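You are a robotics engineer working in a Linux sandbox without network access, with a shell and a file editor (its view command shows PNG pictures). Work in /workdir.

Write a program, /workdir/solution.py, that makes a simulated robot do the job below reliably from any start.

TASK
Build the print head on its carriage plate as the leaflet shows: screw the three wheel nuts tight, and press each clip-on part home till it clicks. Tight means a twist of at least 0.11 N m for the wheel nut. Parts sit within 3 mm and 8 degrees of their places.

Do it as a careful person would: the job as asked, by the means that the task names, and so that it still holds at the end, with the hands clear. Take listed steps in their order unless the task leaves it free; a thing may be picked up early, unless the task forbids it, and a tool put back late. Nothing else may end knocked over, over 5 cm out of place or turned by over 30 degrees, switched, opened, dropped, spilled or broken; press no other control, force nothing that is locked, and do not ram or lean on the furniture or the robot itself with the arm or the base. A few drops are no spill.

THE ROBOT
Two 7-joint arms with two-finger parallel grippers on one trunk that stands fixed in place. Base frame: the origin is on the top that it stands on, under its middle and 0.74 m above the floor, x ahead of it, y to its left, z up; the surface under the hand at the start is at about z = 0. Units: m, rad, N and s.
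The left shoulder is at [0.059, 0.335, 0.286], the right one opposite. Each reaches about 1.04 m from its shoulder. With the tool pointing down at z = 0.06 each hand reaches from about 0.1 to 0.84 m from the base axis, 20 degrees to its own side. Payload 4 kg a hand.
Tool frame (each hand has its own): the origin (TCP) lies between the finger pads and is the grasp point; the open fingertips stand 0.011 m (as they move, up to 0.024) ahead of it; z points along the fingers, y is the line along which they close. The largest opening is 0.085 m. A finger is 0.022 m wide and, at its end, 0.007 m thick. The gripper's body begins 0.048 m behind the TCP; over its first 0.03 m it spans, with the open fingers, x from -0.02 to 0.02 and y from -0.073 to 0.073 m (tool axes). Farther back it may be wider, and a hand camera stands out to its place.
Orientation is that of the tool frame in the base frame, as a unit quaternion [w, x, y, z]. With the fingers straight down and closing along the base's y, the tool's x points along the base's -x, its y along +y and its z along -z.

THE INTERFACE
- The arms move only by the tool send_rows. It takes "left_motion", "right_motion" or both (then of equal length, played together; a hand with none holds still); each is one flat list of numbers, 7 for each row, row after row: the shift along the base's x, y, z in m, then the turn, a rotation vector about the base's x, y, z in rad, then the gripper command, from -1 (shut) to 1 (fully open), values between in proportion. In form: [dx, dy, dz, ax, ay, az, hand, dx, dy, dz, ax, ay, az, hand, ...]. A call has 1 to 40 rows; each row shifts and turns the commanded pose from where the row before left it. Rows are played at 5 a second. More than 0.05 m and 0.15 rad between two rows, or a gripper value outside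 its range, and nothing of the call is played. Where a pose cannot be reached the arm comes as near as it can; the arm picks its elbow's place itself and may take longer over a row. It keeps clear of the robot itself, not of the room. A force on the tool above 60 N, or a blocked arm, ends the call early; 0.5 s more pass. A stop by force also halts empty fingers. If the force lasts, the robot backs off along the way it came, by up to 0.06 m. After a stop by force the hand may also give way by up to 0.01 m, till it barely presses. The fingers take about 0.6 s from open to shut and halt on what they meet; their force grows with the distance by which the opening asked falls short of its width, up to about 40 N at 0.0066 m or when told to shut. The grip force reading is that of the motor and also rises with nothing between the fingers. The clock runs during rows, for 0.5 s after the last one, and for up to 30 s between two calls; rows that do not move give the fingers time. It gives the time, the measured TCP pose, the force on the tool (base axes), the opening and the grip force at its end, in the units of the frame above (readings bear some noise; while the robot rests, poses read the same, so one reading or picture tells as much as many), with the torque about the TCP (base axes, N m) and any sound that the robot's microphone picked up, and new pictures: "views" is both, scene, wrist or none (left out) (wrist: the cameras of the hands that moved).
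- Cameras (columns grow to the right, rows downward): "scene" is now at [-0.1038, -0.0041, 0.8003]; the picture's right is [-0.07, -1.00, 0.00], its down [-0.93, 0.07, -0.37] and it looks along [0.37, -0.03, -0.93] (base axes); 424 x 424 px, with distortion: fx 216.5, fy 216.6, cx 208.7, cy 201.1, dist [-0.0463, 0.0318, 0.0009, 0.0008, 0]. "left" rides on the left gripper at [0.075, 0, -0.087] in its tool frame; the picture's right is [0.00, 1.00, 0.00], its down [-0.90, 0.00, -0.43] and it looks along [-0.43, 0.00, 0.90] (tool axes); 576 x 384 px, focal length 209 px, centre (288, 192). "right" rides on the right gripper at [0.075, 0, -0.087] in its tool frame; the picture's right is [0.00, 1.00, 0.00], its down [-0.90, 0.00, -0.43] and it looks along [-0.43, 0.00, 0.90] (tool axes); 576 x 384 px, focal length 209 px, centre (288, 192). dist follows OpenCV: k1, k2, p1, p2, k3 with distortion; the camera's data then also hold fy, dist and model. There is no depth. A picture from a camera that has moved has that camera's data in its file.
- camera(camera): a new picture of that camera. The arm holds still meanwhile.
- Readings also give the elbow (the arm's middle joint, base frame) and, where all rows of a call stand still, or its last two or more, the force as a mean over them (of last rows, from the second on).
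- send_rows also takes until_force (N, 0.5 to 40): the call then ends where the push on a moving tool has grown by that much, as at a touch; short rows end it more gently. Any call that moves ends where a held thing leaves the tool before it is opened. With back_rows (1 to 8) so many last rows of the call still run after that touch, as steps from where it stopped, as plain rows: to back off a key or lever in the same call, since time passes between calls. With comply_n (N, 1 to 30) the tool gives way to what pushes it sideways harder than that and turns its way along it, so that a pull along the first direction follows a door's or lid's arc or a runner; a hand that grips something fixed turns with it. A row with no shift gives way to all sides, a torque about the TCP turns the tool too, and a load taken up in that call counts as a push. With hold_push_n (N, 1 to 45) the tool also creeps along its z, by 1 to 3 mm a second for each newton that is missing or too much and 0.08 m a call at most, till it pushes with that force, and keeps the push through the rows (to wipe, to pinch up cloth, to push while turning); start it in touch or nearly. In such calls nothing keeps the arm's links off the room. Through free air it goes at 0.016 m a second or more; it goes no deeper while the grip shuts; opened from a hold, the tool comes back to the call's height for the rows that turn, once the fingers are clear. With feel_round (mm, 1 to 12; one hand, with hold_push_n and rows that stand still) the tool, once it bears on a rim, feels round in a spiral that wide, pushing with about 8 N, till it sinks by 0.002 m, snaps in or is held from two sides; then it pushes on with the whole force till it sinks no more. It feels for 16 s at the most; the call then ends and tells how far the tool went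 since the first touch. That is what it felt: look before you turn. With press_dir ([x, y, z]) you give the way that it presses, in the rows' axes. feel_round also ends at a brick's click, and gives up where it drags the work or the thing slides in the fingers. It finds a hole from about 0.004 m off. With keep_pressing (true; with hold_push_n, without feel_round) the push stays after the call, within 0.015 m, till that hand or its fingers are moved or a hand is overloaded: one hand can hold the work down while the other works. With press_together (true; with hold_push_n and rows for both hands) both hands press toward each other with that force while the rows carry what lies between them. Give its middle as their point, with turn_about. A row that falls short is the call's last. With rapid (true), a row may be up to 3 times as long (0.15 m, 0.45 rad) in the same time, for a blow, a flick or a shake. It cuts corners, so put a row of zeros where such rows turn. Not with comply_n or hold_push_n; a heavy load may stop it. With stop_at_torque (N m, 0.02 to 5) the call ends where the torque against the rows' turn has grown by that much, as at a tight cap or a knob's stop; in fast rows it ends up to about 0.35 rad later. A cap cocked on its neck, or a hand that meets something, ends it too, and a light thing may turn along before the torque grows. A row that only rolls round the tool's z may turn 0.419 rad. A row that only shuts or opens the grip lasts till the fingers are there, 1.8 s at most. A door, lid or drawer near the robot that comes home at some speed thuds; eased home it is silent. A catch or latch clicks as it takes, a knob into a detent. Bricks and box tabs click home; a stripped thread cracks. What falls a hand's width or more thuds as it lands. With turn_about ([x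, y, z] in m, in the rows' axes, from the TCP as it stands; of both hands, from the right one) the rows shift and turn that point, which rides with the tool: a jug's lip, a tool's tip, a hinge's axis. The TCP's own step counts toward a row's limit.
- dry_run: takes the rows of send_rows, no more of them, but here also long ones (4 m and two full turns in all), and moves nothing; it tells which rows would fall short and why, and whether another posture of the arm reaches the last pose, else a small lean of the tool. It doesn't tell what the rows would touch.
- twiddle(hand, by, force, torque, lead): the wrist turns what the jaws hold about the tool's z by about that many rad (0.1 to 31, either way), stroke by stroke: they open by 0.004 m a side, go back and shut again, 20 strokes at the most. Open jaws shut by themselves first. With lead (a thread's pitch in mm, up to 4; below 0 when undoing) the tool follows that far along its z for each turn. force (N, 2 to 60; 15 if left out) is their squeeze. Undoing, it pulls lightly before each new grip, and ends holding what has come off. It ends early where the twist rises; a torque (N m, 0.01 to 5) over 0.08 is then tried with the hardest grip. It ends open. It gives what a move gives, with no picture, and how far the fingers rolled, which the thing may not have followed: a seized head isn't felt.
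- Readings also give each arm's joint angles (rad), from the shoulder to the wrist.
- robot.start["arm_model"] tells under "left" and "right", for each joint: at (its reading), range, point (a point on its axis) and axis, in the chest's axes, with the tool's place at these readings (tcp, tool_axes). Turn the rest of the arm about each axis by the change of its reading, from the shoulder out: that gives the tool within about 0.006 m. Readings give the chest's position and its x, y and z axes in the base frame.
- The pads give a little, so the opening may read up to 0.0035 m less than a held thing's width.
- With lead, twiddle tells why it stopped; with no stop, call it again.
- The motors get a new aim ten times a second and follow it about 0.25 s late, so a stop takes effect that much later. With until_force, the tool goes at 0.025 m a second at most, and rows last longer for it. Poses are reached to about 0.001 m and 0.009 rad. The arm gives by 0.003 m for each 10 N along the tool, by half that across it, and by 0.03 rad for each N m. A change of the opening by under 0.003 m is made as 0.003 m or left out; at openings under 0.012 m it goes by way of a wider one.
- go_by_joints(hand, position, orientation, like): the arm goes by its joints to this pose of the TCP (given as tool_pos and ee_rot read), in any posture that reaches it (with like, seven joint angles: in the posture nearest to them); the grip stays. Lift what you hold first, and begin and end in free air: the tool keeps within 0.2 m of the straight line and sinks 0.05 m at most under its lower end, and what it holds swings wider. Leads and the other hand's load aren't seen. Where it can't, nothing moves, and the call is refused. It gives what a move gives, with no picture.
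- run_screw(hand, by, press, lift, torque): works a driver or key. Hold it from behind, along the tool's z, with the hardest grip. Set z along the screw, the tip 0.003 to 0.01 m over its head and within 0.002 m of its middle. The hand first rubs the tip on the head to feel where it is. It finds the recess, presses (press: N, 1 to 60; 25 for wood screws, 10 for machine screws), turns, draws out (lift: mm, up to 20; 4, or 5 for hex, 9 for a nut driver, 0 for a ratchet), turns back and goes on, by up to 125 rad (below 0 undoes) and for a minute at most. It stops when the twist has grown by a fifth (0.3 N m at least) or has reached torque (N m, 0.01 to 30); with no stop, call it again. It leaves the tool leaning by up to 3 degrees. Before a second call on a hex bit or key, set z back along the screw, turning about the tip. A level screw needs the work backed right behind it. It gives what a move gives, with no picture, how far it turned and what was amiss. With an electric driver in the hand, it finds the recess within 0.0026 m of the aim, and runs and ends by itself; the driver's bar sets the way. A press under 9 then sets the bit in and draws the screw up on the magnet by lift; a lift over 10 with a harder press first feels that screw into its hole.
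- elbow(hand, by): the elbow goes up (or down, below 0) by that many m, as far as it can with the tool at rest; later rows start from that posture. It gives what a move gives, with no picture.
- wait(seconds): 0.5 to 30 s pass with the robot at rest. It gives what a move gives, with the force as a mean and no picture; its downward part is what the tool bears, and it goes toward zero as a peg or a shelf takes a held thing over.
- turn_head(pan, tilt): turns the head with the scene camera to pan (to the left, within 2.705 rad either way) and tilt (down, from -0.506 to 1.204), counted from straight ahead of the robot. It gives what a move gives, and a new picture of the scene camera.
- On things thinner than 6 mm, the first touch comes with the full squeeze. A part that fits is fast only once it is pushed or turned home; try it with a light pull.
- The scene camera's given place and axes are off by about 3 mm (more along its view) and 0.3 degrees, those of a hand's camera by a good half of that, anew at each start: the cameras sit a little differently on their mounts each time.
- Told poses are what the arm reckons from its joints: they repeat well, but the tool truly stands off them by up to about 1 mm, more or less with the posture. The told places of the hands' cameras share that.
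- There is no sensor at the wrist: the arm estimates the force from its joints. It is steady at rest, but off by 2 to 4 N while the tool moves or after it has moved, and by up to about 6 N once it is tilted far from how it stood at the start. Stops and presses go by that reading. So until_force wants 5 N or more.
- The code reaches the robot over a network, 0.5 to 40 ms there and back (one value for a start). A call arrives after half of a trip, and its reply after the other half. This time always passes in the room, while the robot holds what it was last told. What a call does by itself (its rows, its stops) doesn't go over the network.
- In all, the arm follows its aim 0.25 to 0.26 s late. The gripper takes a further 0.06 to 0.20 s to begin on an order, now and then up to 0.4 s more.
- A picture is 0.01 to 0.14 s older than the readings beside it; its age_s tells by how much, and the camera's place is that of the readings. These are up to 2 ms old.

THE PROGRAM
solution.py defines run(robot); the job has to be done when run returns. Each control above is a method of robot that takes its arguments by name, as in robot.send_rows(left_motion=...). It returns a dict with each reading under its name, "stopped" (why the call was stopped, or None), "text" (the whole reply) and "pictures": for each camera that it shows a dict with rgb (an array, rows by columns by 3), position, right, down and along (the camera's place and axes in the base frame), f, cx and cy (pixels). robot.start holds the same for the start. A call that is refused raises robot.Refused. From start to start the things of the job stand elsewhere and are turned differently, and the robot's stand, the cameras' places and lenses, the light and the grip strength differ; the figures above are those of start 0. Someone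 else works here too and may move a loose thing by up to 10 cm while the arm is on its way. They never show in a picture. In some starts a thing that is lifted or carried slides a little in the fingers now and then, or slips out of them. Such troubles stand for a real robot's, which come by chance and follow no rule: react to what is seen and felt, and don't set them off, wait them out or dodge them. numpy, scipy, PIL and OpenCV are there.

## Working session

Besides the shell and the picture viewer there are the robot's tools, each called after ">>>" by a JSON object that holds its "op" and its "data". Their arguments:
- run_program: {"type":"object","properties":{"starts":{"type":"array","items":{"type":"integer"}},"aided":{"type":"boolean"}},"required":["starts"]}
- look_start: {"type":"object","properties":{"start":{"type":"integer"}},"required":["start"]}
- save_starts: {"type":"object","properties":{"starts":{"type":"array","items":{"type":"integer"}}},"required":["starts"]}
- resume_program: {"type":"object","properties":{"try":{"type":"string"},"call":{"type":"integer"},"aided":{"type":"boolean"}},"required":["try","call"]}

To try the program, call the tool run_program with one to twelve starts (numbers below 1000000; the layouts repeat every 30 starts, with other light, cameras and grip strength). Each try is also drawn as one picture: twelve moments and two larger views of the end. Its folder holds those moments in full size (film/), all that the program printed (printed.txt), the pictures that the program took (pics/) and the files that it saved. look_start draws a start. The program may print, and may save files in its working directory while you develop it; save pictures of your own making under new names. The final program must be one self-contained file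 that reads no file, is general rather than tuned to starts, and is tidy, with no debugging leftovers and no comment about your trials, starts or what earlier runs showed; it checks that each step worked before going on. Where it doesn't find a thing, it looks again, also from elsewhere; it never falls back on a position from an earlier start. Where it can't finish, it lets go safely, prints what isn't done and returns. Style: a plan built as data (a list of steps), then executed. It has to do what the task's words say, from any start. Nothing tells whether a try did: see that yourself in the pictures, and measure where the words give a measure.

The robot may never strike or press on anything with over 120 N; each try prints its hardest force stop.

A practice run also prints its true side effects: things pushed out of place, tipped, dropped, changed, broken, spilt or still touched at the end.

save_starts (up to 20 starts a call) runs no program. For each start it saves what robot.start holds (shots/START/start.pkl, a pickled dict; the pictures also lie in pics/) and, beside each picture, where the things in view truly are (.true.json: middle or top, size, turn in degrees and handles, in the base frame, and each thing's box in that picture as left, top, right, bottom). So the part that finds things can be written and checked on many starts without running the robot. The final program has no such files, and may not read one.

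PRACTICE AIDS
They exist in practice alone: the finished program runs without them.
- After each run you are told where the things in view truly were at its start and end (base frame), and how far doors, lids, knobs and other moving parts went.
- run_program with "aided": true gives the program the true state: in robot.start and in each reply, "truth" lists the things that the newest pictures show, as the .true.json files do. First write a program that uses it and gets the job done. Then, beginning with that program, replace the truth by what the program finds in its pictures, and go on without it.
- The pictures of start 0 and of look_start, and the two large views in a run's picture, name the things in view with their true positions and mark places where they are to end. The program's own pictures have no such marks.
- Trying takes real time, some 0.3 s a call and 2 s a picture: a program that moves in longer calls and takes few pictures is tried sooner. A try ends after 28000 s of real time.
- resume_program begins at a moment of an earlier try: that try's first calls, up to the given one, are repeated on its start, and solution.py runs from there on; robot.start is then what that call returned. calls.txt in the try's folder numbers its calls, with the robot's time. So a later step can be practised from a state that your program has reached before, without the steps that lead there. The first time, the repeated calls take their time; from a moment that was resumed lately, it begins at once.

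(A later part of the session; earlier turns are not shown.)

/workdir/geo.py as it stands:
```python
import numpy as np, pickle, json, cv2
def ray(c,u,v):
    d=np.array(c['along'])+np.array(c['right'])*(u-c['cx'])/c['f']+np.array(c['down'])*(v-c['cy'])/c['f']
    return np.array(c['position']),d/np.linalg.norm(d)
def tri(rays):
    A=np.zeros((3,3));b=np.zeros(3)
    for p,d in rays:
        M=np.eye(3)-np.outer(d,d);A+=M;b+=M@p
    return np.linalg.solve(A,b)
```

View /workdir/v.png

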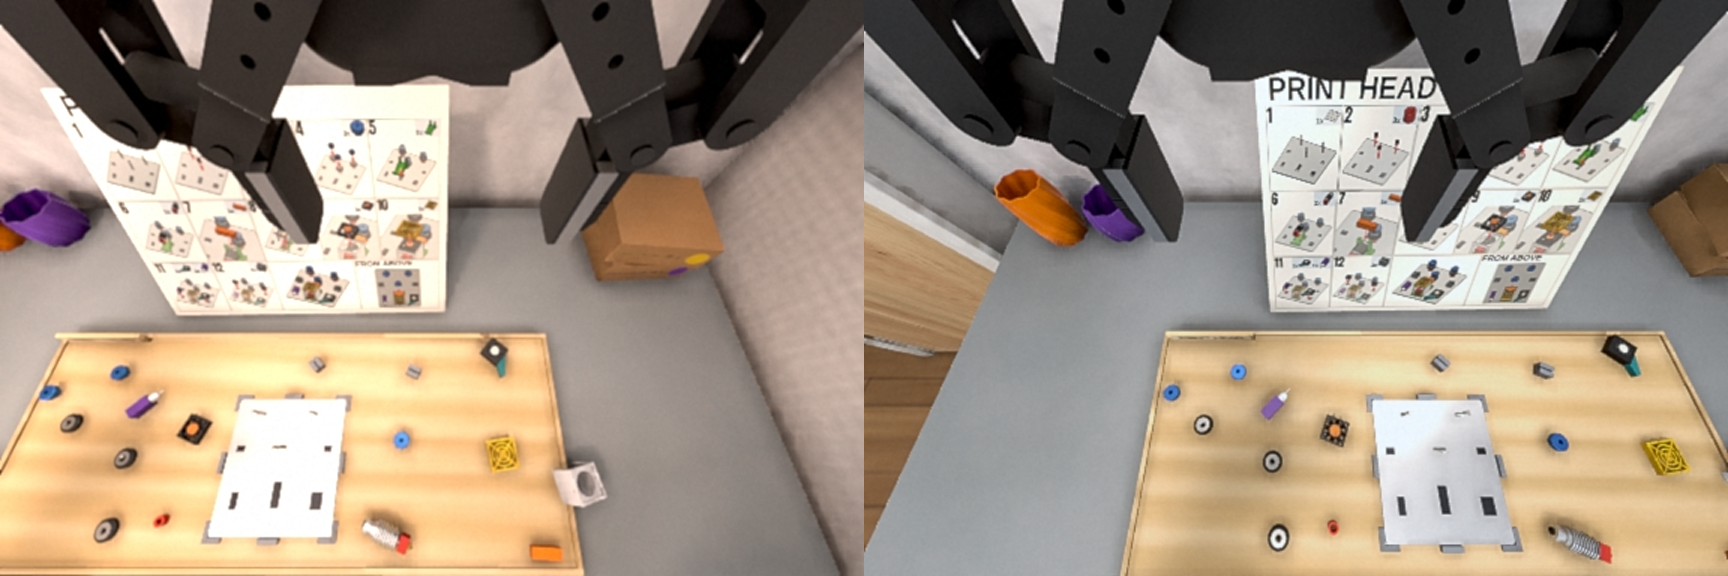

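```bash
cd /workdir; mkdir -p dev; cat > dev/base.py <<'E'
import numpy as np, cv2, pickle, time
from scipy.spatial.transform import Rotation as Rot
DOWN=np.diag([-1.,1.,-1.])
def Rz(a): return Rot.from_rotvec([0,0,a]).as_matrix()
def Ry(a): return Rot.from_rotvec([0,a,0]).as_matrix()
def Rx(a): return Rot.from_rotvec([a,0,0]).as_matrix()
def qm(q): return Rot.from_quat([q[1],q[2],q[3],q[0]]).as_matrix()
class B:
    def __init__(s,robot):
        s.r=robot; s.last=dict(robot.start); s.g={'left':1.,'right':1.}; s.n=0
    def pose(s,h): return np.array(s.last[h+'_tool_pos']),qm(s.last[h+'_ee_rot'])
    def up(s,o):
        s.last.update(o); return o
    def move(s,h,p,R=None,g=None,step=0.04,rs=0.14,hold=0,**kw):
        p0,R0=s.pose(h)
        if R is None: R=R0
        if g is not None: s.g[h]=g
        d=np.array(p)-p0; w=Rot.from_matrix(R@R0.T).as_rotvec()
        n=max(1,int(np.ceil(np.linalg.norm(d)/step)),int(np.ceil(np.linalg.norm(w)/rs)))
        rows=[list(d/n)+list(w/n)+[s.g[h]]]*n+[[0]*6+[s.g[h]]]*hold
        while rows:
            o=s.up(s.r.send_rows(**{h+'_motion':[float(x) for r in rows[:40] for x in r]},**kw)); rows=rows[40:]
            if o['stopped']: print('stopped',o['stopped']); break
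        return o
    def pic(s,c,name=None):
        o=s.up(s.r.camera(camera=c)); p=o['pictures'][c]
        d=dict(p); d['read']={k:v for k,v in s.last.items() if k not in('pictures','arm_model')}
        pickle.dump(d,open((name or f'p{s.n:03d}')+'.pkl','wb')); s.n+=1
        return p
E
cat > dev/e1.py <<'E'
def run(robot):
    b=B(robot)
    up=np.array([0.195,0,0.265]); up/=np.linalg.norm(up); nrm=np.array([-up[2],0,up[0]])
    o0=np.array([0.52,0,0.0])
    ang=np.arctan2(up[2],up[0])
    R=Ry(-ang)@DOWN
    print(R[:,2],-nrm)
    b.move('left',[0.35,0.42,0.35],DOWN)
    # camera on the upper side: tool turned half a turn is awkward, so keep it below
    for j,v in enumerate([0.26,0.17,0.10]):
        for i,y in enumerate([-0.15,-0.05,0.05,0.15][::(1 if j%2==0 else -1)]):
            p=o0+up*(v+0.055)+nrm*0.045+np.array([0,y,0])
            if j==2: p=o0+up*(v+0.045)+nrm*0.045+np.array([0,y,0])
            o=b.move('right',p,R,hold=1)
            print(np.round(p,4),o['right_tool_pos'],o['right_ee_rot'],o['time_s'])
            b.pic('right',f'leaf{j}_{i}')
    print(o['text'])
    b.move('right',[0.40,0.0,0.2],DOWN)
    k=0
    for p in [[0.42,0,0.12],[0.38,0,0.08],[0.33,0,0.08],[0.33,-0.14,0.08],[0.33,-0.3,0.09],[0.42,-0.3,0.09],[0.49,-0.25,0.12],[0.47,-0.14,0.12],[0.22,-0.13,0.09]]:
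        o=b.move('right',p,DOWN,hold=1); print(p,o['right_tool_pos'],o['time_s']); b.pic('right',f'r{k}'); k+=1
    b.move('right',[0.35,-0.35,0.3],DOWN)
    for p in [[0.42,0.3,0.08],[0.44,0.17,0.08],[0.32,0.16,0.08],[0.25,0.25,0.2]]:
        o=b.move('left',p,DOWN,hold=1); print(p,o['left_tool_pos'],o['time_s']); b.pic('left',f'r{k}'); k+=1
E
cat dev/base.py dev/e1.py > solution.py
```

```text
(no output)
```

>>> {"op": "run_program", "data": {"starts": [0], "aided": true}}

```text
start 0: the program ran to its end; ended at 47 s after 53 calls; force stops 8, the hardest at 76 N; side effects: none; picture: runs/004_start0/film.png
truly, at the start (base frame, m): wheel spacer middle [0.258, 0.135, 0.014], turned -90.0 degrees; carriage wheel middle [0.249, 0.196, 0.014], turned -36.0 degrees; carriage wheel middle [0.323, 0.205, 0.014], turned -117.0 degrees; carriage wheel middle [0.364, 0.294, 0.014], turned 140.0 degrees; hot end middle [0.245, -0.134, 0.02], turned -21.0 degrees; wheel nut middle [0.344, -0.146, 0.016], turned -38.0 degrees; wheel nut middle [0.429, 0.254, 0.016], turned 101.0 degrees; wheel nut middle [0.402, 0.339, 0.016], turned -25.0 degrees; hot end saddle middle [0.142, -0.115, 0.016], turned -88.0 degrees; hot end clamp middle [0.229, -0.315, 0.015], turned 87.0 degrees; fan shroud middle [0.298, -0.362, 0.023], turned 103.0 degrees; hot end fan middle [0.357, 0.128, 0.014], turned 159.0 degrees; fan guard middle [0.328, -0.275, 0.014], turned -82.0 degrees; bed probe middle [0.39, 0.201, 0.017], turned 46.0 degrees; part blower middle [0.451, -0.278, 0.016], turned -41.0 degrees; belt grip middle [0.431, -0.159, 0.017], turned -114.0 degrees
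truly, at the end (base frame, m): wheel spacer middle [0.251, 0.136, 0.014], turned -92.0 degrees; carriage wheel middle [0.243, 0.197, 0.014], turned -38.0 degrees; wheel spacer middle [0.161, 0.202, 0.005], turned -14.0 degrees; carriage wheel middle [0.318, 0.204, 0.014], turned -119.0 degrees; carriage wheel middle [0.361, 0.292, 0.014], turned 138.0 degrees; hot end middle [0.229, -0.133, 0.02], turned -21.0 degrees; wheel nut middle [0.329, -0.147, 0.016], turned -40.0 degrees; wheel nut middle [0.425, 0.25, 0.016], turned 99.0 degrees; wheel nut middle [0.4, 0.336, 0.016], turned -26.0 degrees; hot end saddle middle [0.142, -0.115, 0.016], turned -88.0 degrees; hot end clamp middle [0.21, -0.313, 0.015], turned 86.0 degrees; fan shroud middle [0.296, -0.361, 0.023], turned 106.0 degrees; hot end fan middle [0.349, 0.126, 0.014], turned 157.0 degrees; fan guard middle [0.407, -0.299, 0.014], turned -114.0 degrees; bed probe middle [0.385, 0.198, 0.017], turned 44.0 degrees; part blower middle [0.441, -0.292, 0.016], turned -2.0 degrees
] [0.587, 0.115, 0.798, -0.075] 22.4
time_s: 22.4
left_tool_pos: [0.3491, 0.4198, 0.3504]
left_ee_rot: [0.001, -0.001, 1.0, 0.0]
left_ft_force: [0.7, 0.2, 2.1]
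left_moment: [-0.12, 0.07, -0.02]
left_grip_width: 0.0851
left_grip_force: 0.0
left_joint angles: [-1.655, 0.314, -1.7, 1.714, 0.312, 1.473, 3.056]
left_elbow: [0.037, 0.453, 0.6879]
right_tool_pos: [0.626, -0.0037, 0.2769]
right_ee_rot: [0.587, 0.115, 0.798, -0.075]
right_ft_force: [0.0, -3.5, 0.5]
right_moment: [0.13, 0.0, 0.72]
right_grip_width: 0.0851
right_grip_force: 0.0
right_joint angles: [0.649, 0.798, -0.511, 1.653, 1.792, 1.419, 0.817]
right_elbow: [0.3021, -0.154, 0.5821]
right joints allow a turn about the tool's z of: [4.189, -2.094]
chest position: [0.0001, 0.0002, 0.2858]
chest axes: [[1.0, 0.0002, 0.0], [-0.0002, 1.0, 0.0], [0.0, 0.0, 1.0]]
head pan, tilt: [-0.07, 1.194]
stops so far: 8, the hardest at 76 N
stopped in row 6 (right hand): the force on the tool passed its limit at 60 N (the readings are from after the stop); the commanded pose is now the measured one
stopped stopped in row 7 (right hand): the arm was blocked (hand on something outside); the commanded pose is now the measured one
stopped stopped in row 4 (right hand): the force on the tool passed its limit at 68 N (the readings are from after the stop); the commanded pose is now the measured one
[0.42, 0, 0.12] [0.5434, -0.0054, 0.3008] 25.3
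stopped stopped in row 3 (right hand): the force on the tool passed its limit at 72 N (the readings are from after the stop); the commanded pose is now the measured one
[0.38, 0, 0.08] [0.5196, -0.0084, 0.2964] 26.5
stopped stopped in row 4 (right hand): the force on the tool passed its limit at 60 N (the readings are from after the stop); the commanded pose is now the measured one
[0.33, 0, 0.08] [0.4755, -0.005, 0.2719] 27.7
stopped stopped in row 3 (right hand): the force on the tool passed its limit at 60 N (the readings are from after the stop); the commanded pose is now the measured one
[0.33, -0.14, 0.08] [0.4576, -0.0181, 0.2582] 28.7
[0.33, -0.3, 0.09] [0.3315, -0.2986, 0.0906] 31.2
[0.42, -0.3, 0.09] [0.3944, -0.3027, 0.0893] 32.6
[0.49, -0.25, 0.12] [0.5141, -0.2482, 0.1198] 34.0
[0.47, -0.14, 0.12] [0.4703, -0.1405, 0.1224] 35.3
[0.22, -0.13, 0.09] [0.2193, -0.1296, 0.0876] 37.5
[0.42, 0.3, 0.08] [0.4199, 0.2995, 0.0793] 42.2
[0.44, 0.17, 0.08] [0.4401, 0.1698, 0.0804] 43.9
[0.32, 0.16, 0.08] [0.3201, 0.1608, 0.0802] 45.5
[0.25, 0.25, 0.2] [0.2506, 0.2494, 0.2002] 47.4
```

```bash
cd /workdir; ls runs/004_start0 runs/004_start0/pics | head -60 | tr '\n' ' '; head -24 runs/004_start0/printed.txt | cut -c1-220; head -8 runs/004_start0/calls.txt | cut -c1-200
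```

```text
runs/004_start0: calls.txt film film.png leaf0_0.pkl leaf0_1.pkl leaf0_2.pkl leaf0_3.pkl leaf1_0.pkl leaf1_1.pkl leaf1_2.pkl leaf1_3.pkl leaf2_0.pkl leaf2_1.pkl leaf2_2.pkl leaf2_3.pkl pics printed.txt r0.pkl r1.pkl r10.pkl r11.pkl r12.pkl r2.pkl r3.pkl r4.pkl r5.pkl r6.pkl r7.pkl r8.pkl r9.pkl solution.py  runs/004_start0/pics: 000_left.json 000_left.png 000_right.json 000_right.png 000_scene.json 000_scene.png 004_right.json 004_right.png 006_right.json 006_right.png 008_right.json 008_right.png 010_right.json 010_right.png 013_right.json 013_right.png 015_right.json 015_right.png 017_right.json 017_right.png 019_right.json 019_right.png 022_right.json 022_right.png 024_right.json 024_right.png [ 0.80543764  0.         -0.59268053] [ 0.80543764 -0.         -0.59268053]
[ 0.6704 -0.15    0.2804] [0.6703, -0.1498, 0.2807] [0.449, 0.0, 0.893, -0.001] 5.8
[ 0.6704 -0.05    0.2804] [0.6696, -0.0501, 0.28] [0.453, -0.001, 0.891, -0.002] 7.3
[0.6704 0.05   0.2804] [0.6705, 0.0506, 0.2798] [0.452, 0.001, 0.892, 0.002] 8.6
[0.6704 0.15   0.2804] [0.6704, 0.1492, 0.2807] [0.45, 0.0, 0.893, 0.0] 10.1
stopped stopped in row 4 (right hand): the arm was blocked; the commanded pose is now the measured one
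[0.6171 0.15   0.2079] [0.6479, 0.1463, 0.2761] [0.512, -0.011, 0.859, -0.009] 12.0
stopped stopped in row 5 (right hand): the arm was blocked (hand on something outside); the commanded pose is now the measured one
[0.6171 0.05   0.2079] [0.6431, 0.0752, 0.2748] [0.51, -0.014, 0.86, 0.022] 13.8
stopped stopped in row 5 (right hand): the force on the tool passed its limit at 63 N (the readings are from after the stop); the commanded pose is now the measured one
[ 0.6171 -0.05    0.2079] [0.6426, -0.0168, 0.2739] [0.512, -0.016, 0.858, 0.033] 15.4
stopped stopped in row 5 (right hand): the force on the tool passed its limit at 76 N (the readings are from after the stop); the commanded pose is now the measured one
[ 0.6171 -0.15    0.2079] [0.635, -0.1048, 0.2733] [0.498, -0.011, 0.866, 0.032] 16.9
stopped stopped in row 3 (right hand): the force on the tool passed its limit at 71 N (the readings are from after the stop); the commanded pose is now the measured one
[ 0.5697 -0.15    0.1435] [0.6311, -0.1069, 0.2733] [0.522, -0.012, 0.852, 0.03] 18.0
stopped stopped in row 5 (right hand): the arm was blocked (hand on something outside); the commanded pose is now the measured one
[ 0.5697 -0.05    0.1435] [0.6287, -0.1032, 0.2753] [0.576, 0.023, 0.816, -0.029] 19.3
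stopped stopped in row 5 (right hand): the arm was blocked (hand on something outside); the commanded pose is now the measured one
[0.5697 0.05   0.1435] [0.6273, -0.0765, 0.2768] [0.592, 0.05, 0.801, -0.074] 20.8
stopped stopped in row 6 (right hand): the force on the tool passed its limit at 60 N (the readings are from after the stop); the commanded pose is now the measured one
[0.5697 0.15   0.1435] [0.626, -0.0037, 0.2769] [0.587, 0.115, 0.798, -0.075] 22.4
time_s: 22.4
left_tool_pos: [0.3491, 0.4198, 0.3504]
left_ee_rot: [0.001, -0.001, 1.0, 0.0]
1 3.1 s send_rows
2 5.8 s send_rows
3 5.8 s camera
4 7.3 s send_rows
5 7.3 s camera
6 8.6 s send_rows
7 8.7 s camera
8 10.1 s send_rows
```

View /workdir/runs/004_start0/film.png

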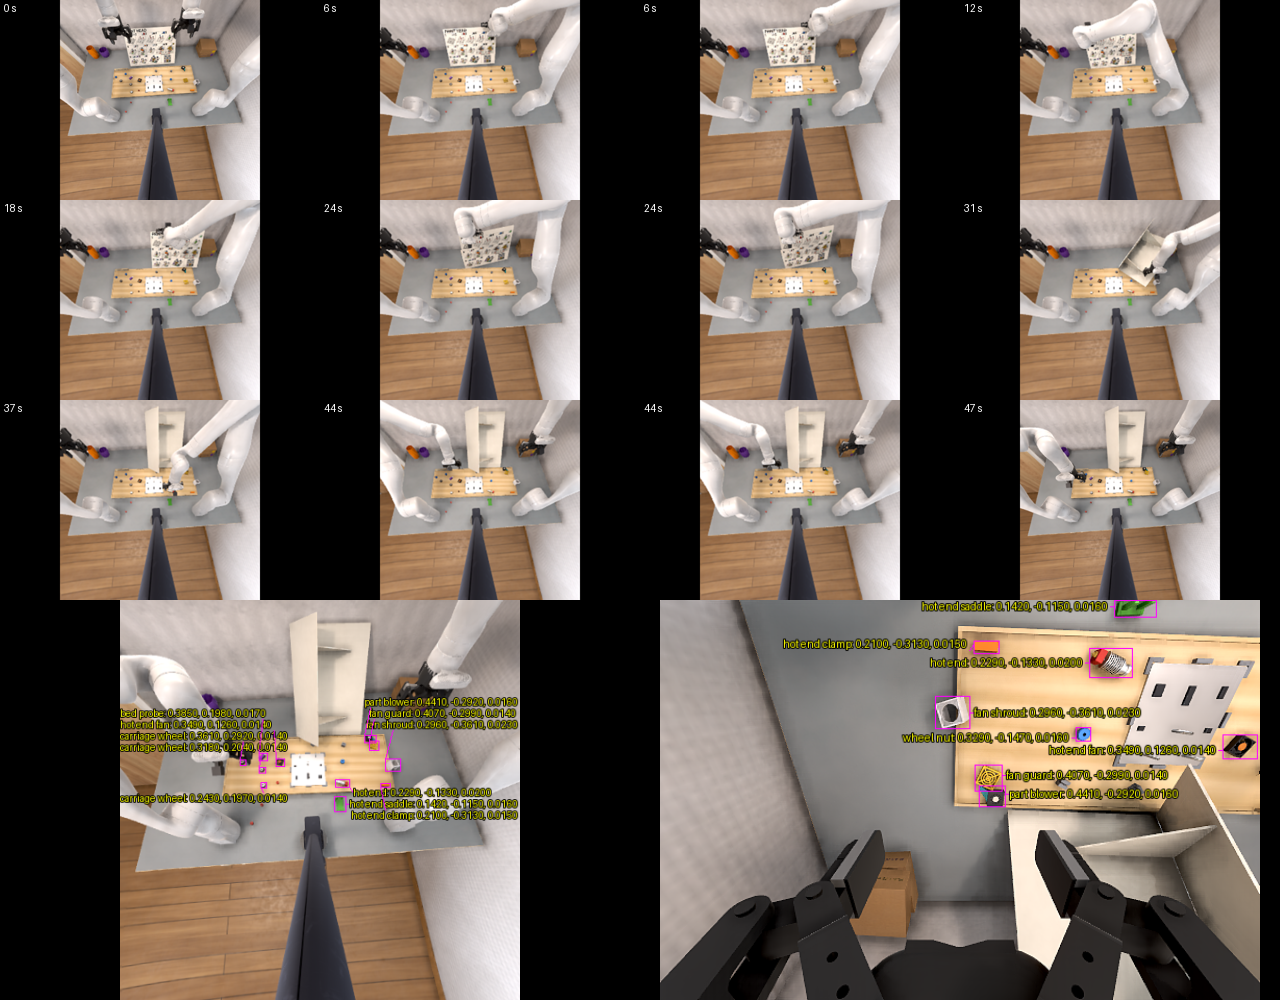

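```bash
cd /workdir; cat > dev/leafplane.py <<'E'
import sys; sys.path.insert(0,'.')
from geo import *
P=[pickle.load(open(f'runs/004_start0/leaf0_{i}.pkl','rb')) for i in range(4)]
sift=cv2.SIFT_create()
pts=[]
for a,b in zip(P[:-1],P[1:]):
    k1,d1=sift.detectAndCompute(cv2.cvtColor(a['rgb'],cv2.COLOR_RGB2GRAY),None);k2,d2=sift.detectAndCompute(cv2.cvtColor(b['rgb'],cv2.COLOR_RGB2GRAY),None)
    for m,n in cv2.BFMatcher().knnMatch(d1,d2,k=2):
        if m.distance<0.7*n.distance:
            p,q=k1[m.queryIdx].pt,k2[m.trainIdx].pt
            if abs(p[1]-q[1])<4 and p[0]-q[0]>30: pts.append(tri([ray(a,*p),ray(b,*q)]))
pts=np.array(pts); pts=pts[(pts[:,2]>0.03)&(pts[:,0]<0.8)]
for it in range(4):
    c=np.polyfit(pts[:,2],pts[:,0],1); r=pts[:,0]-np.polyval(c,pts[:,2]); pts=pts[abs(r)<2*r.std()+1e-4]
print(len(pts),c,pts.min(0),pts.max(0))
cv2.imwrite('v.png',np.vstack([np.hstack([P[3]['rgb'][::-1,::-1],P[2]['rgb'][::-1,::-1]]),np.hstack([P[1]['rgb'][::-1,::-1],P[0]['rgb'][::-1,::-1]])])[:,:,::-1])
E
python3 dev/leafplane.py
```

```text
164 [0.53238168 0.53104996] [ 0.62639704 -0.17495881  0.17965159] [0.66809659 0.18248479 0.25583965]
```

View /workdir/v.png

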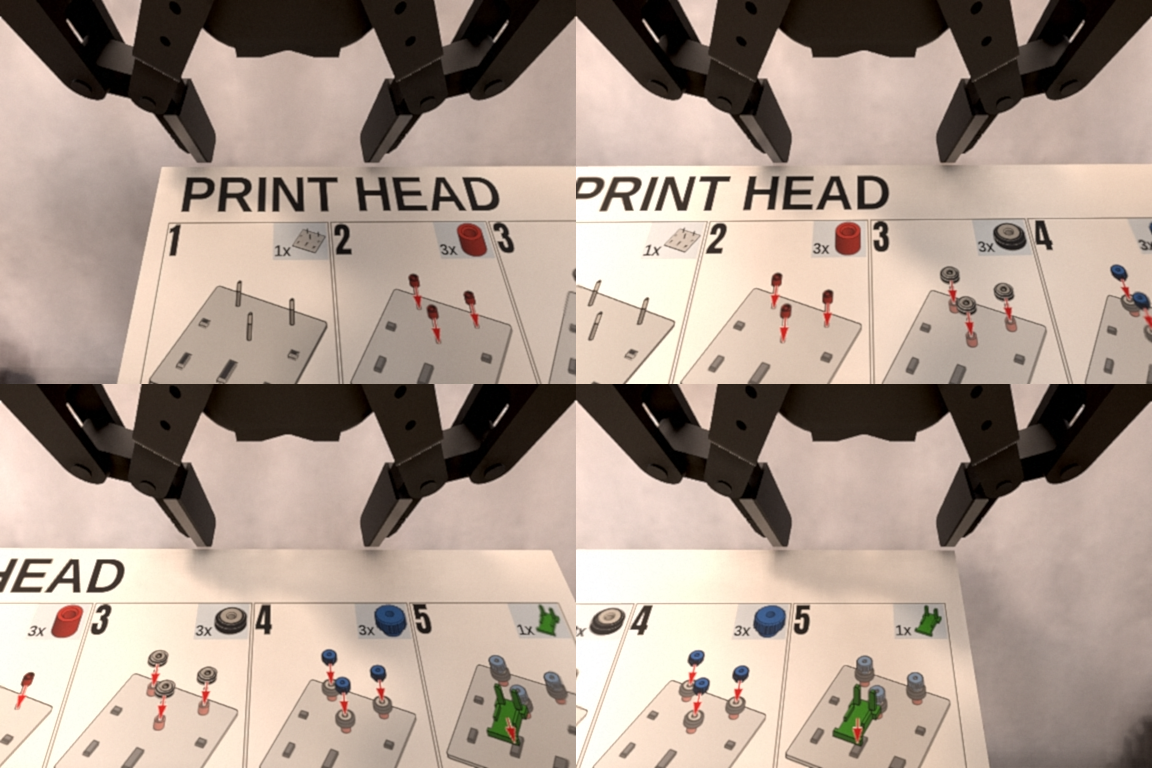

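```bash
cd /workdir; cat > dev/e1.py <<'E'
def run(robot):
    b=B(robot)
    nrm=np.array([-0.883,0,0.47])
    R=Ry(-np.radians(35))@DOWN
    b.move('left',[0.35,0.42,0.35],DOWN)
    for j,z in enumerate([0.225,0.145,0.08]):
        for i,y in enumerate([-0.16,-0.08,0,0.08,0.16][::(1 if j%2==0 else -1)]):
            p=np.array([0.531+0.532*z,y,z])+nrm*0.027
            o=b.move('right',p,R,hold=1)
            if o['stopped']: return
            b.pic('right',f'leaf{j}_{i}')
    b.move('right',[0.44,0.1,0.18],DOWN)
    k=0
    for p in [[0.44,0,0.10],[0.38,0,0.07],[0.33,0,0.06],[0.30,-0.14,0.06],[0.33,-0.3,0.07],[0.39,-0.3,0.07],[0.48,-0.26,0.07],[0.47,-0.14,0.06],[0.39,-0.14,0.06],[0.20,-0.115,0.06]]:
        o=b.move('right',p,DOWN,hold=1); print(p,o['right_tool_pos'],o['time_s']); b.pic('right',f'r{k}'); k+=1
    b.move('right',[0.35,-0.35,0.3],DOWN)
    for p in [[0.44,0.3,0.06],[0.42,0.17,0.06],[0.32,0.16,0.06],[0.25,0.25,0.2]]:
        o=b.move('left',p,DOWN,hold=1); print(p,o['left_tool_pos'],o['time_s']); b.pic('left',f'r{k}'); k+=1
E
cat dev/base.py dev/e1.py > solution.py
```

```text
(no output)
```

>>> {"op": "run_program", "data": {"starts": [0]}}

```text
start 0: the program ran to its end; ended at 50 s after 61 calls; force stops 0; side effects: none; picture: runs/005_start0/film.png
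truly, at the start (base frame, m): wheel spacer middle [0.258, 0.135, 0.014], turned -90.0 degrees; carriage wheel middle [0.249, 0.196, 0.014], turned -36.0 degrees; carriage wheel middle [0.323, 0.205, 0.014], turned -117.0 degrees; carriage wheel middle [0.364, 0.294, 0.014], turned 140.0 degrees; hot end middle [0.245, -0.134, 0.02], turned -21.0 degrees; wheel nut middle [0.344, -0.146, 0.016], turned -38.0 degrees; wheel nut middle [0.429, 0.254, 0.016], turned 101.0 degrees; wheel nut middle [0.402, 0.339, 0.016], turned -25.0 degrees; hot end saddle middle [0.142, -0.115, 0.016], turned -88.0 degrees; hot end clamp middle [0.229, -0.315, 0.015], turned 87.0 degrees; fan shroud middle [0.298, -0.362, 0.023], turned 103.0 degrees; hot end fan middle [0.357, 0.128, 0.014], turned 159.0 degrees; fan guard middle [0.328, -0.275, 0.014], turned -82.0 degrees; bed probe middle [0.39, 0.201, 0.017], turned 46.0 degrees; part blower middle [0.451, -0.278, 0.016], turned -41.0 degrees; belt grip middle [0.431, -0.159, 0.017], turned -114.0 degrees
truly, at the end (base frame, m): wheel spacer middle [0.258, 0.135, 0.014], turned -90.0 degrees; carriage wheel middle [0.249, 0.196, 0.014], turned -36.0 degrees; wheel spacer middle [0.161, 0.202, 0.005], turned -14.0 degrees; carriage wheel middle [0.323, 0.205, 0.014], turned -117.0 degrees; wheel spacer middle [0.086, 0.239, 0.005], turned -45.0 degrees; carriage wheel middle [0.364, 0.294, 0.014], turned 140.0 degrees; hot end middle [0.245, -0.134, 0.02], turned -21.0 degrees; wheel nut middle [0.344, -0.146, 0.016], turned -38.0 degrees; wheel nut middle [0.429, 0.254, 0.016], turned 101.0 degrees; wheel nut middle [0.402, 0.339, 0.016], turned -25.0 degrees; hot end saddle middle [0.164, -0.041, 0.016], turned -91.0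 degrees; hot end clamp middle [0.229, -0.315, 0.015], turned 87.0 degrees; fan shroud middle [0.298, -0.362, 0.023], turned 103.0 degrees; hot end fan middle [0.357, 0.128, 0.014], turned 159.0 degrees; fan guard middle [0.328, -0.275, 0.014], turned -82.0 degrees; bed probe middle [0.39, 0.201, 0.017], turned 46.0 degrees
[0.44, 0, 0.1] [0.4392, -0.0008, 0.0995] 26.7
[0.38, 0, 0.07] [0.3804, 0.0004, 0.0699] 27.9
[0.33, 0, 0.06] [0.3305, -0.0002, 0.0597] 29.1
[0.3, -0.14, 0.06] [0.299, -0.1411, 0.0601] 30.6
[0.33, -0.3, 0.07] [0.3307, -0.2992, 0.0704] 32.4
[0.39, -0.3, 0.07] [0.3905, -0.3001, 0.0694] 33.5
[0.48, -0.26, 0.07] [0.4793, -0.2599, 0.0699] 34.9
[0.47, -0.14, 0.06] [0.4701, -0.1395, 0.06] 36.4
[0.39, -0.14, 0.06] [0.3899, -0.141, 0.0602] 37.8
[0.2, -0.115, 0.06] [0.1999, -0.1145, 0.0605] 39.5
[0.44, 0.3, 0.06] [0.4392, 0.2995, 0.0604] 44.8
[0.42, 0.17, 0.06] [0.4204, 0.1698, 0.0602] 46.5
[0.32, 0.16, 0.06] [0.3196, 0.1609, 0.0597] 47.8
[0.25, 0.25, 0.2] [0.2505, 0.2497, 0.2007] 49.9
```

```bash
cd /workdir; cat > dev/mosaic.py <<'E'
import sys; sys.path.insert(0,'.')
from geo import *
up=np.array([0.47,0,0.883]); o=np.array([0.531,0,0])
def ortho(c,y0,y1,v0,v1,res):
    Y,V=np.meshgrid(np.arange(y0,y1,-res),np.arange(v0,v1,-res))
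    X=o+V[...,None]*up+Y[...,None]*np.array([0,1,0])-c['position']
    z=X@c['along']; u=X@c['right']/z*c['f']+c['cx']; v=X@c['down']/z*c['f']+c['cy']
    return cv2.remap(c['rgb'],u.astype('f4'),v.astype('f4'),cv2.INTER_LANCZOS4)
ys=[-0.16,-0.08,0,0.08,0.16]
for j,(v0,v1) in enumerate([(0.258,0.165),(0.172,0.078),(0.085,0.0)]):
    ims=[]
    for y in ys[::-1]:
        i=ys[::(1 if j%2==0 else -1)].index(y)
        c=pickle.load(open(f'runs/005_start0/leaf{j}_{i}.pkl','rb'))
        ims.append(ortho(c,y+0.045,y-0.045,v0,v1,0.00015)[:,:600])
    cv2.imwrite(f'row{j}a.png',np.hstack(ims[:3])[:,:,::-1]);cv2.imwrite(f'row{j}b.png',np.hstack(ims[3:])[:,:,::-1])
E
python3 dev/mosaic.py
```

```text
(no output)
```

View /workdir/row0b.png

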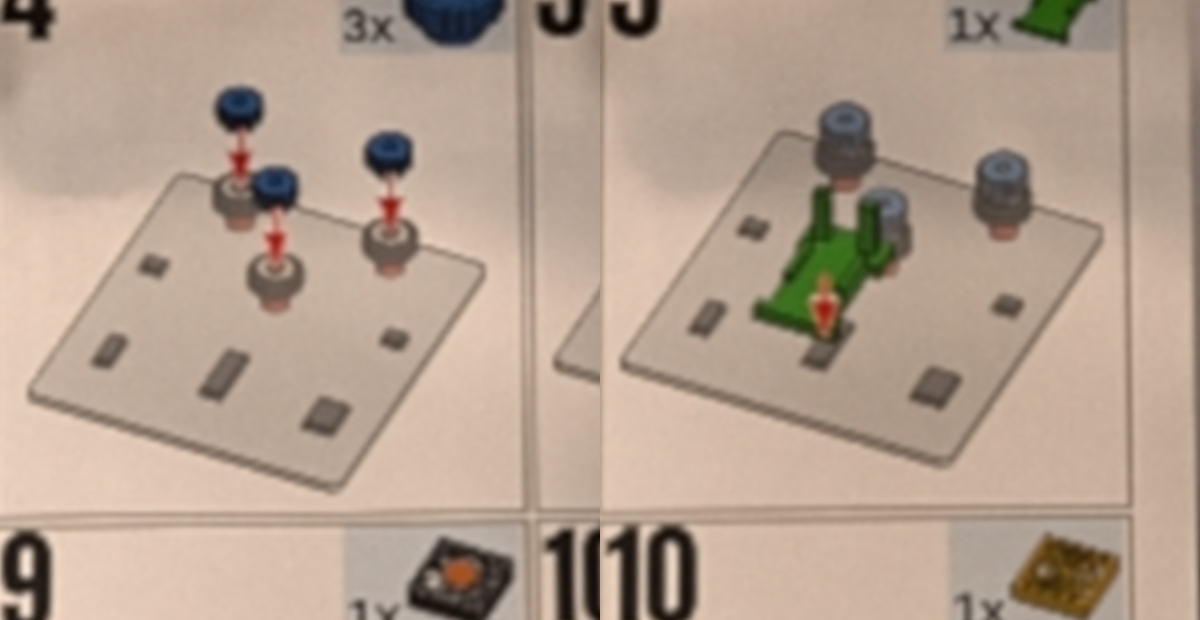

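View /workdir/row1a.png

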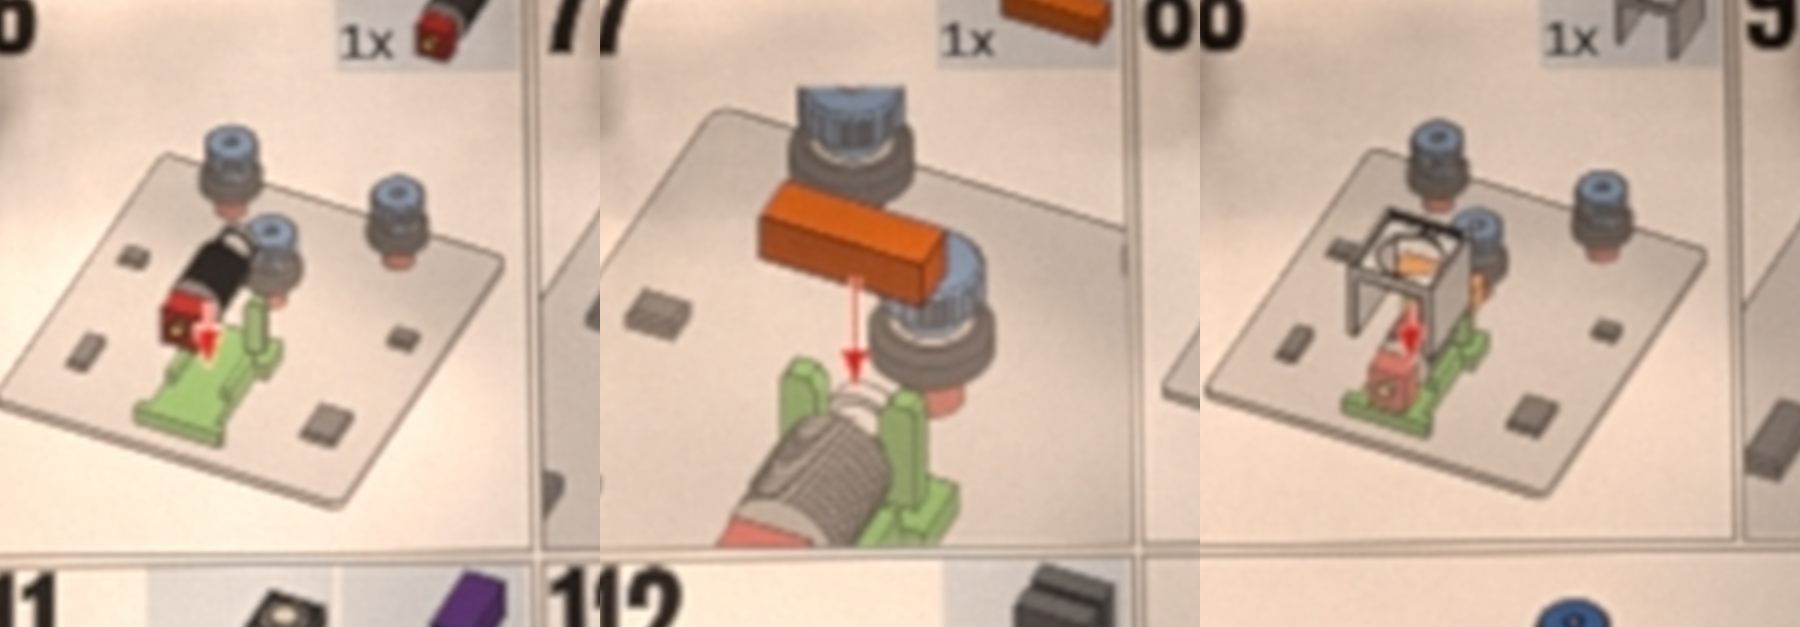

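View /workdir/row1b.png

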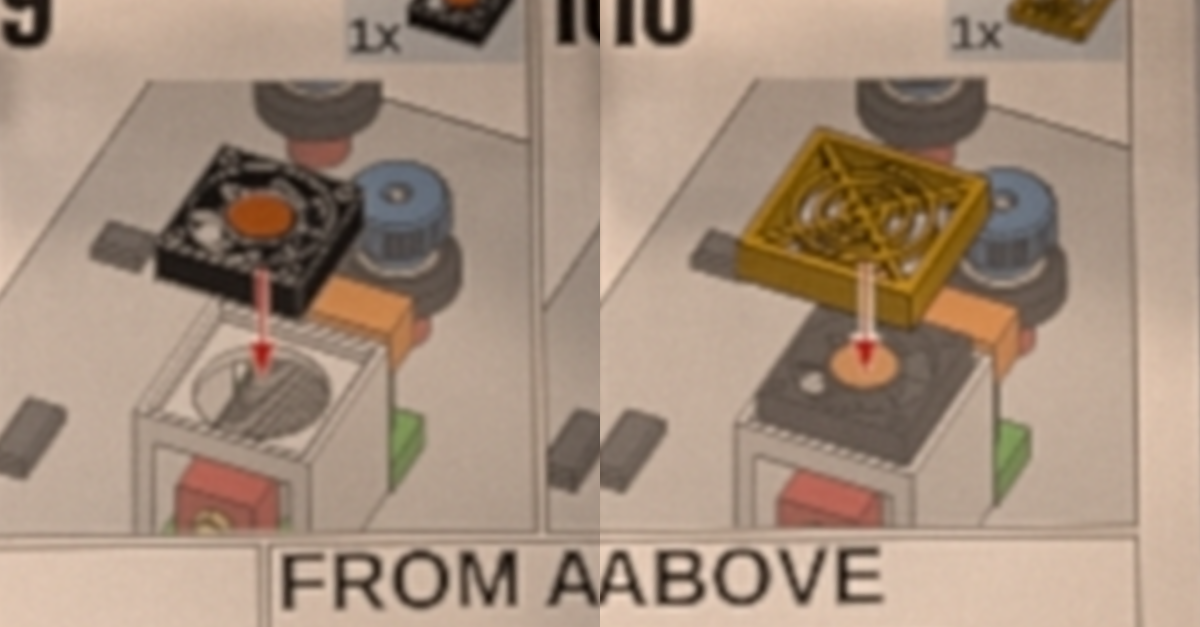

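View /workdir/row2a.png

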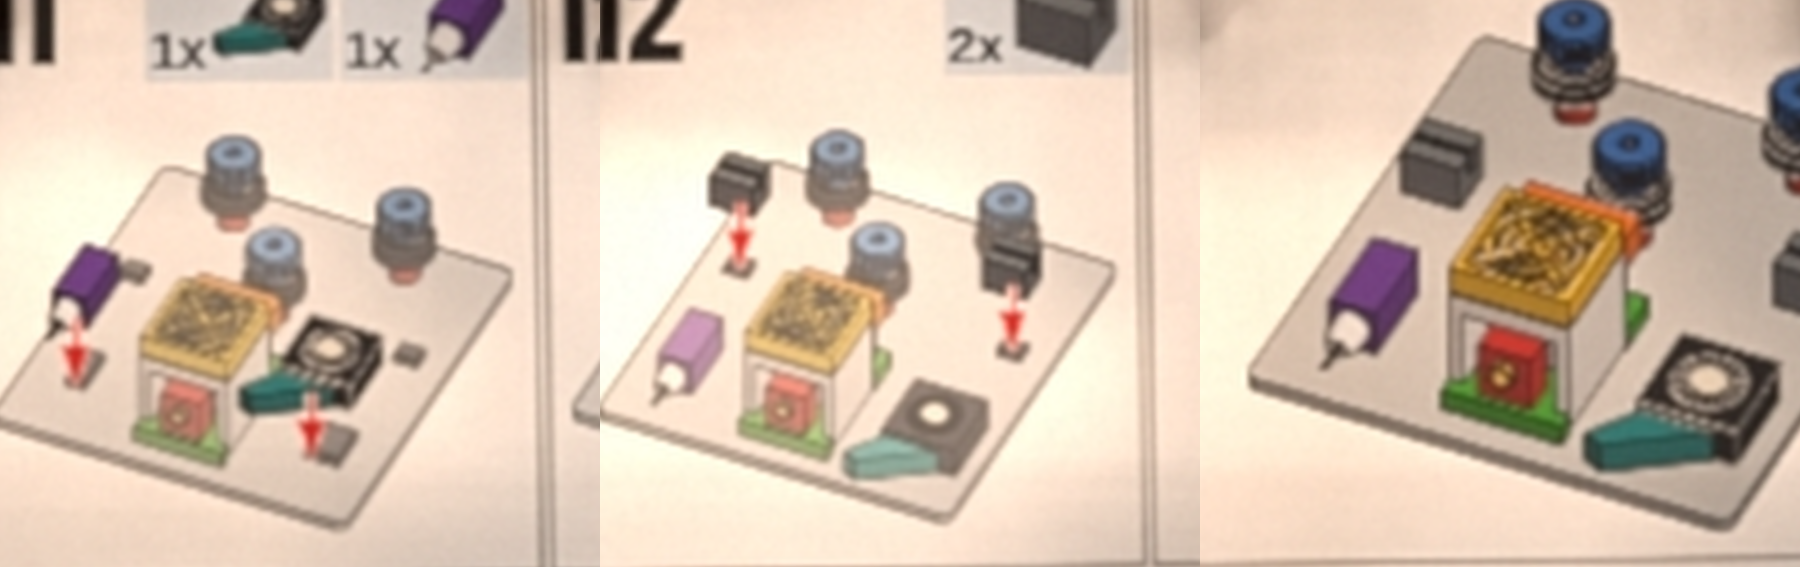

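View /workdir/row2b.png

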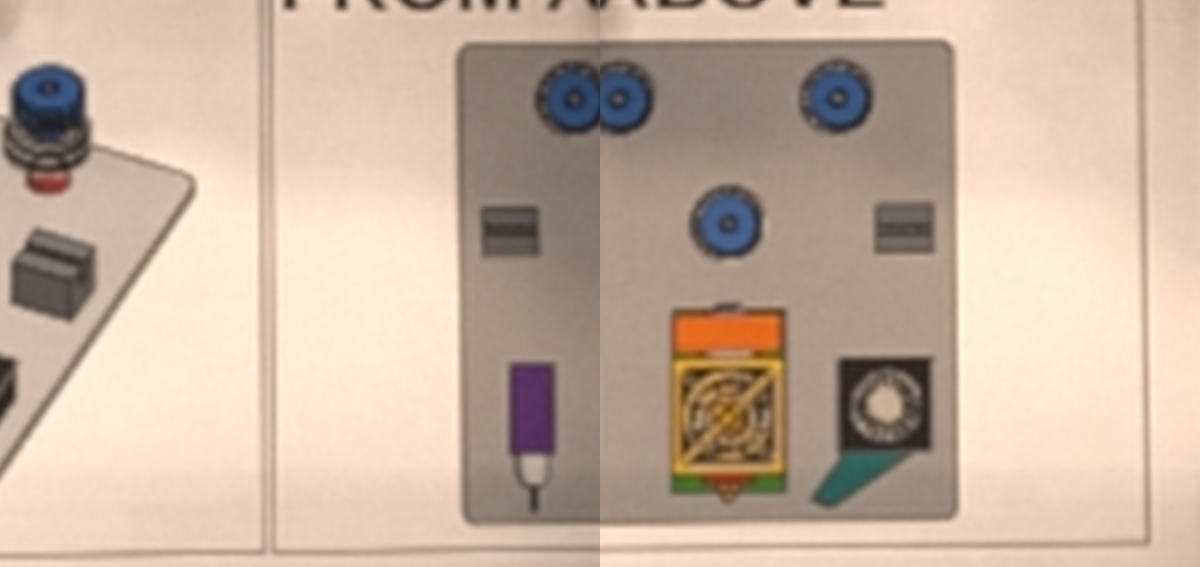

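```bash
cd /workdir; cat > dev/show.py <<'E'
import sys,pickle,cv2,numpy as np
# show.py out scale cols file[:x0,y0,x1,y1] ...   (upright)
out,sc,cols=sys.argv[1],float(sys.argv[2]),int(sys.argv[3])
ims=[]
for a in sys.argv[4:]:
    f,_,box=a.partition(':')
    im=pickle.load(open(f,'rb'))['rgb'][:,:,::-1] if f.endswith('pkl') else cv2.imread(f)
    if box:
        x0,y0,x1,y1=map(int,box.split(',')); im=im[y0:y1,x0:x1]
    if im.shape[0]!=424 and 'scene' not in f and 'film' not in f: im=im[::-1,::-1]
    ims.append(cv2.resize(im,None,fx=sc,fy=sc,interpolation=cv2.INTER_CUBIC))
H=max(i.shape[0] for i in ims);W=max(i.shape[1] for i in ims)
ims=[np.pad(i,((0,H-i.shape[0]),(0,W-i.shape[1]),(0,0))) for i in ims]
while len(ims)%cols: ims.append(np.zeros_like(ims[0]))
cv2.imwrite(out,np.vstack([np.hstack(ims[i:i+cols]) for i in range(0,len(ims),cols)]))
E
R=runs/005_start0; python3 dev/show.py v.png 1.5 2 $R/r0.pkl:0,0,576,280 $R/r1.pkl:0,0,576,280 $R/r2.pkl:0,0,576,280 $R/r3.pkl:0,0,576,280; python3 dev/show.py v2.png 1.5 2 $R/r4.pkl:0,0,576,280 $R/r6.pkl:0,0,576,280 $R/r9.pkl:0,0,576,280 $R/r11.pkl:0,0,576,280
```

```text
(no output)
```

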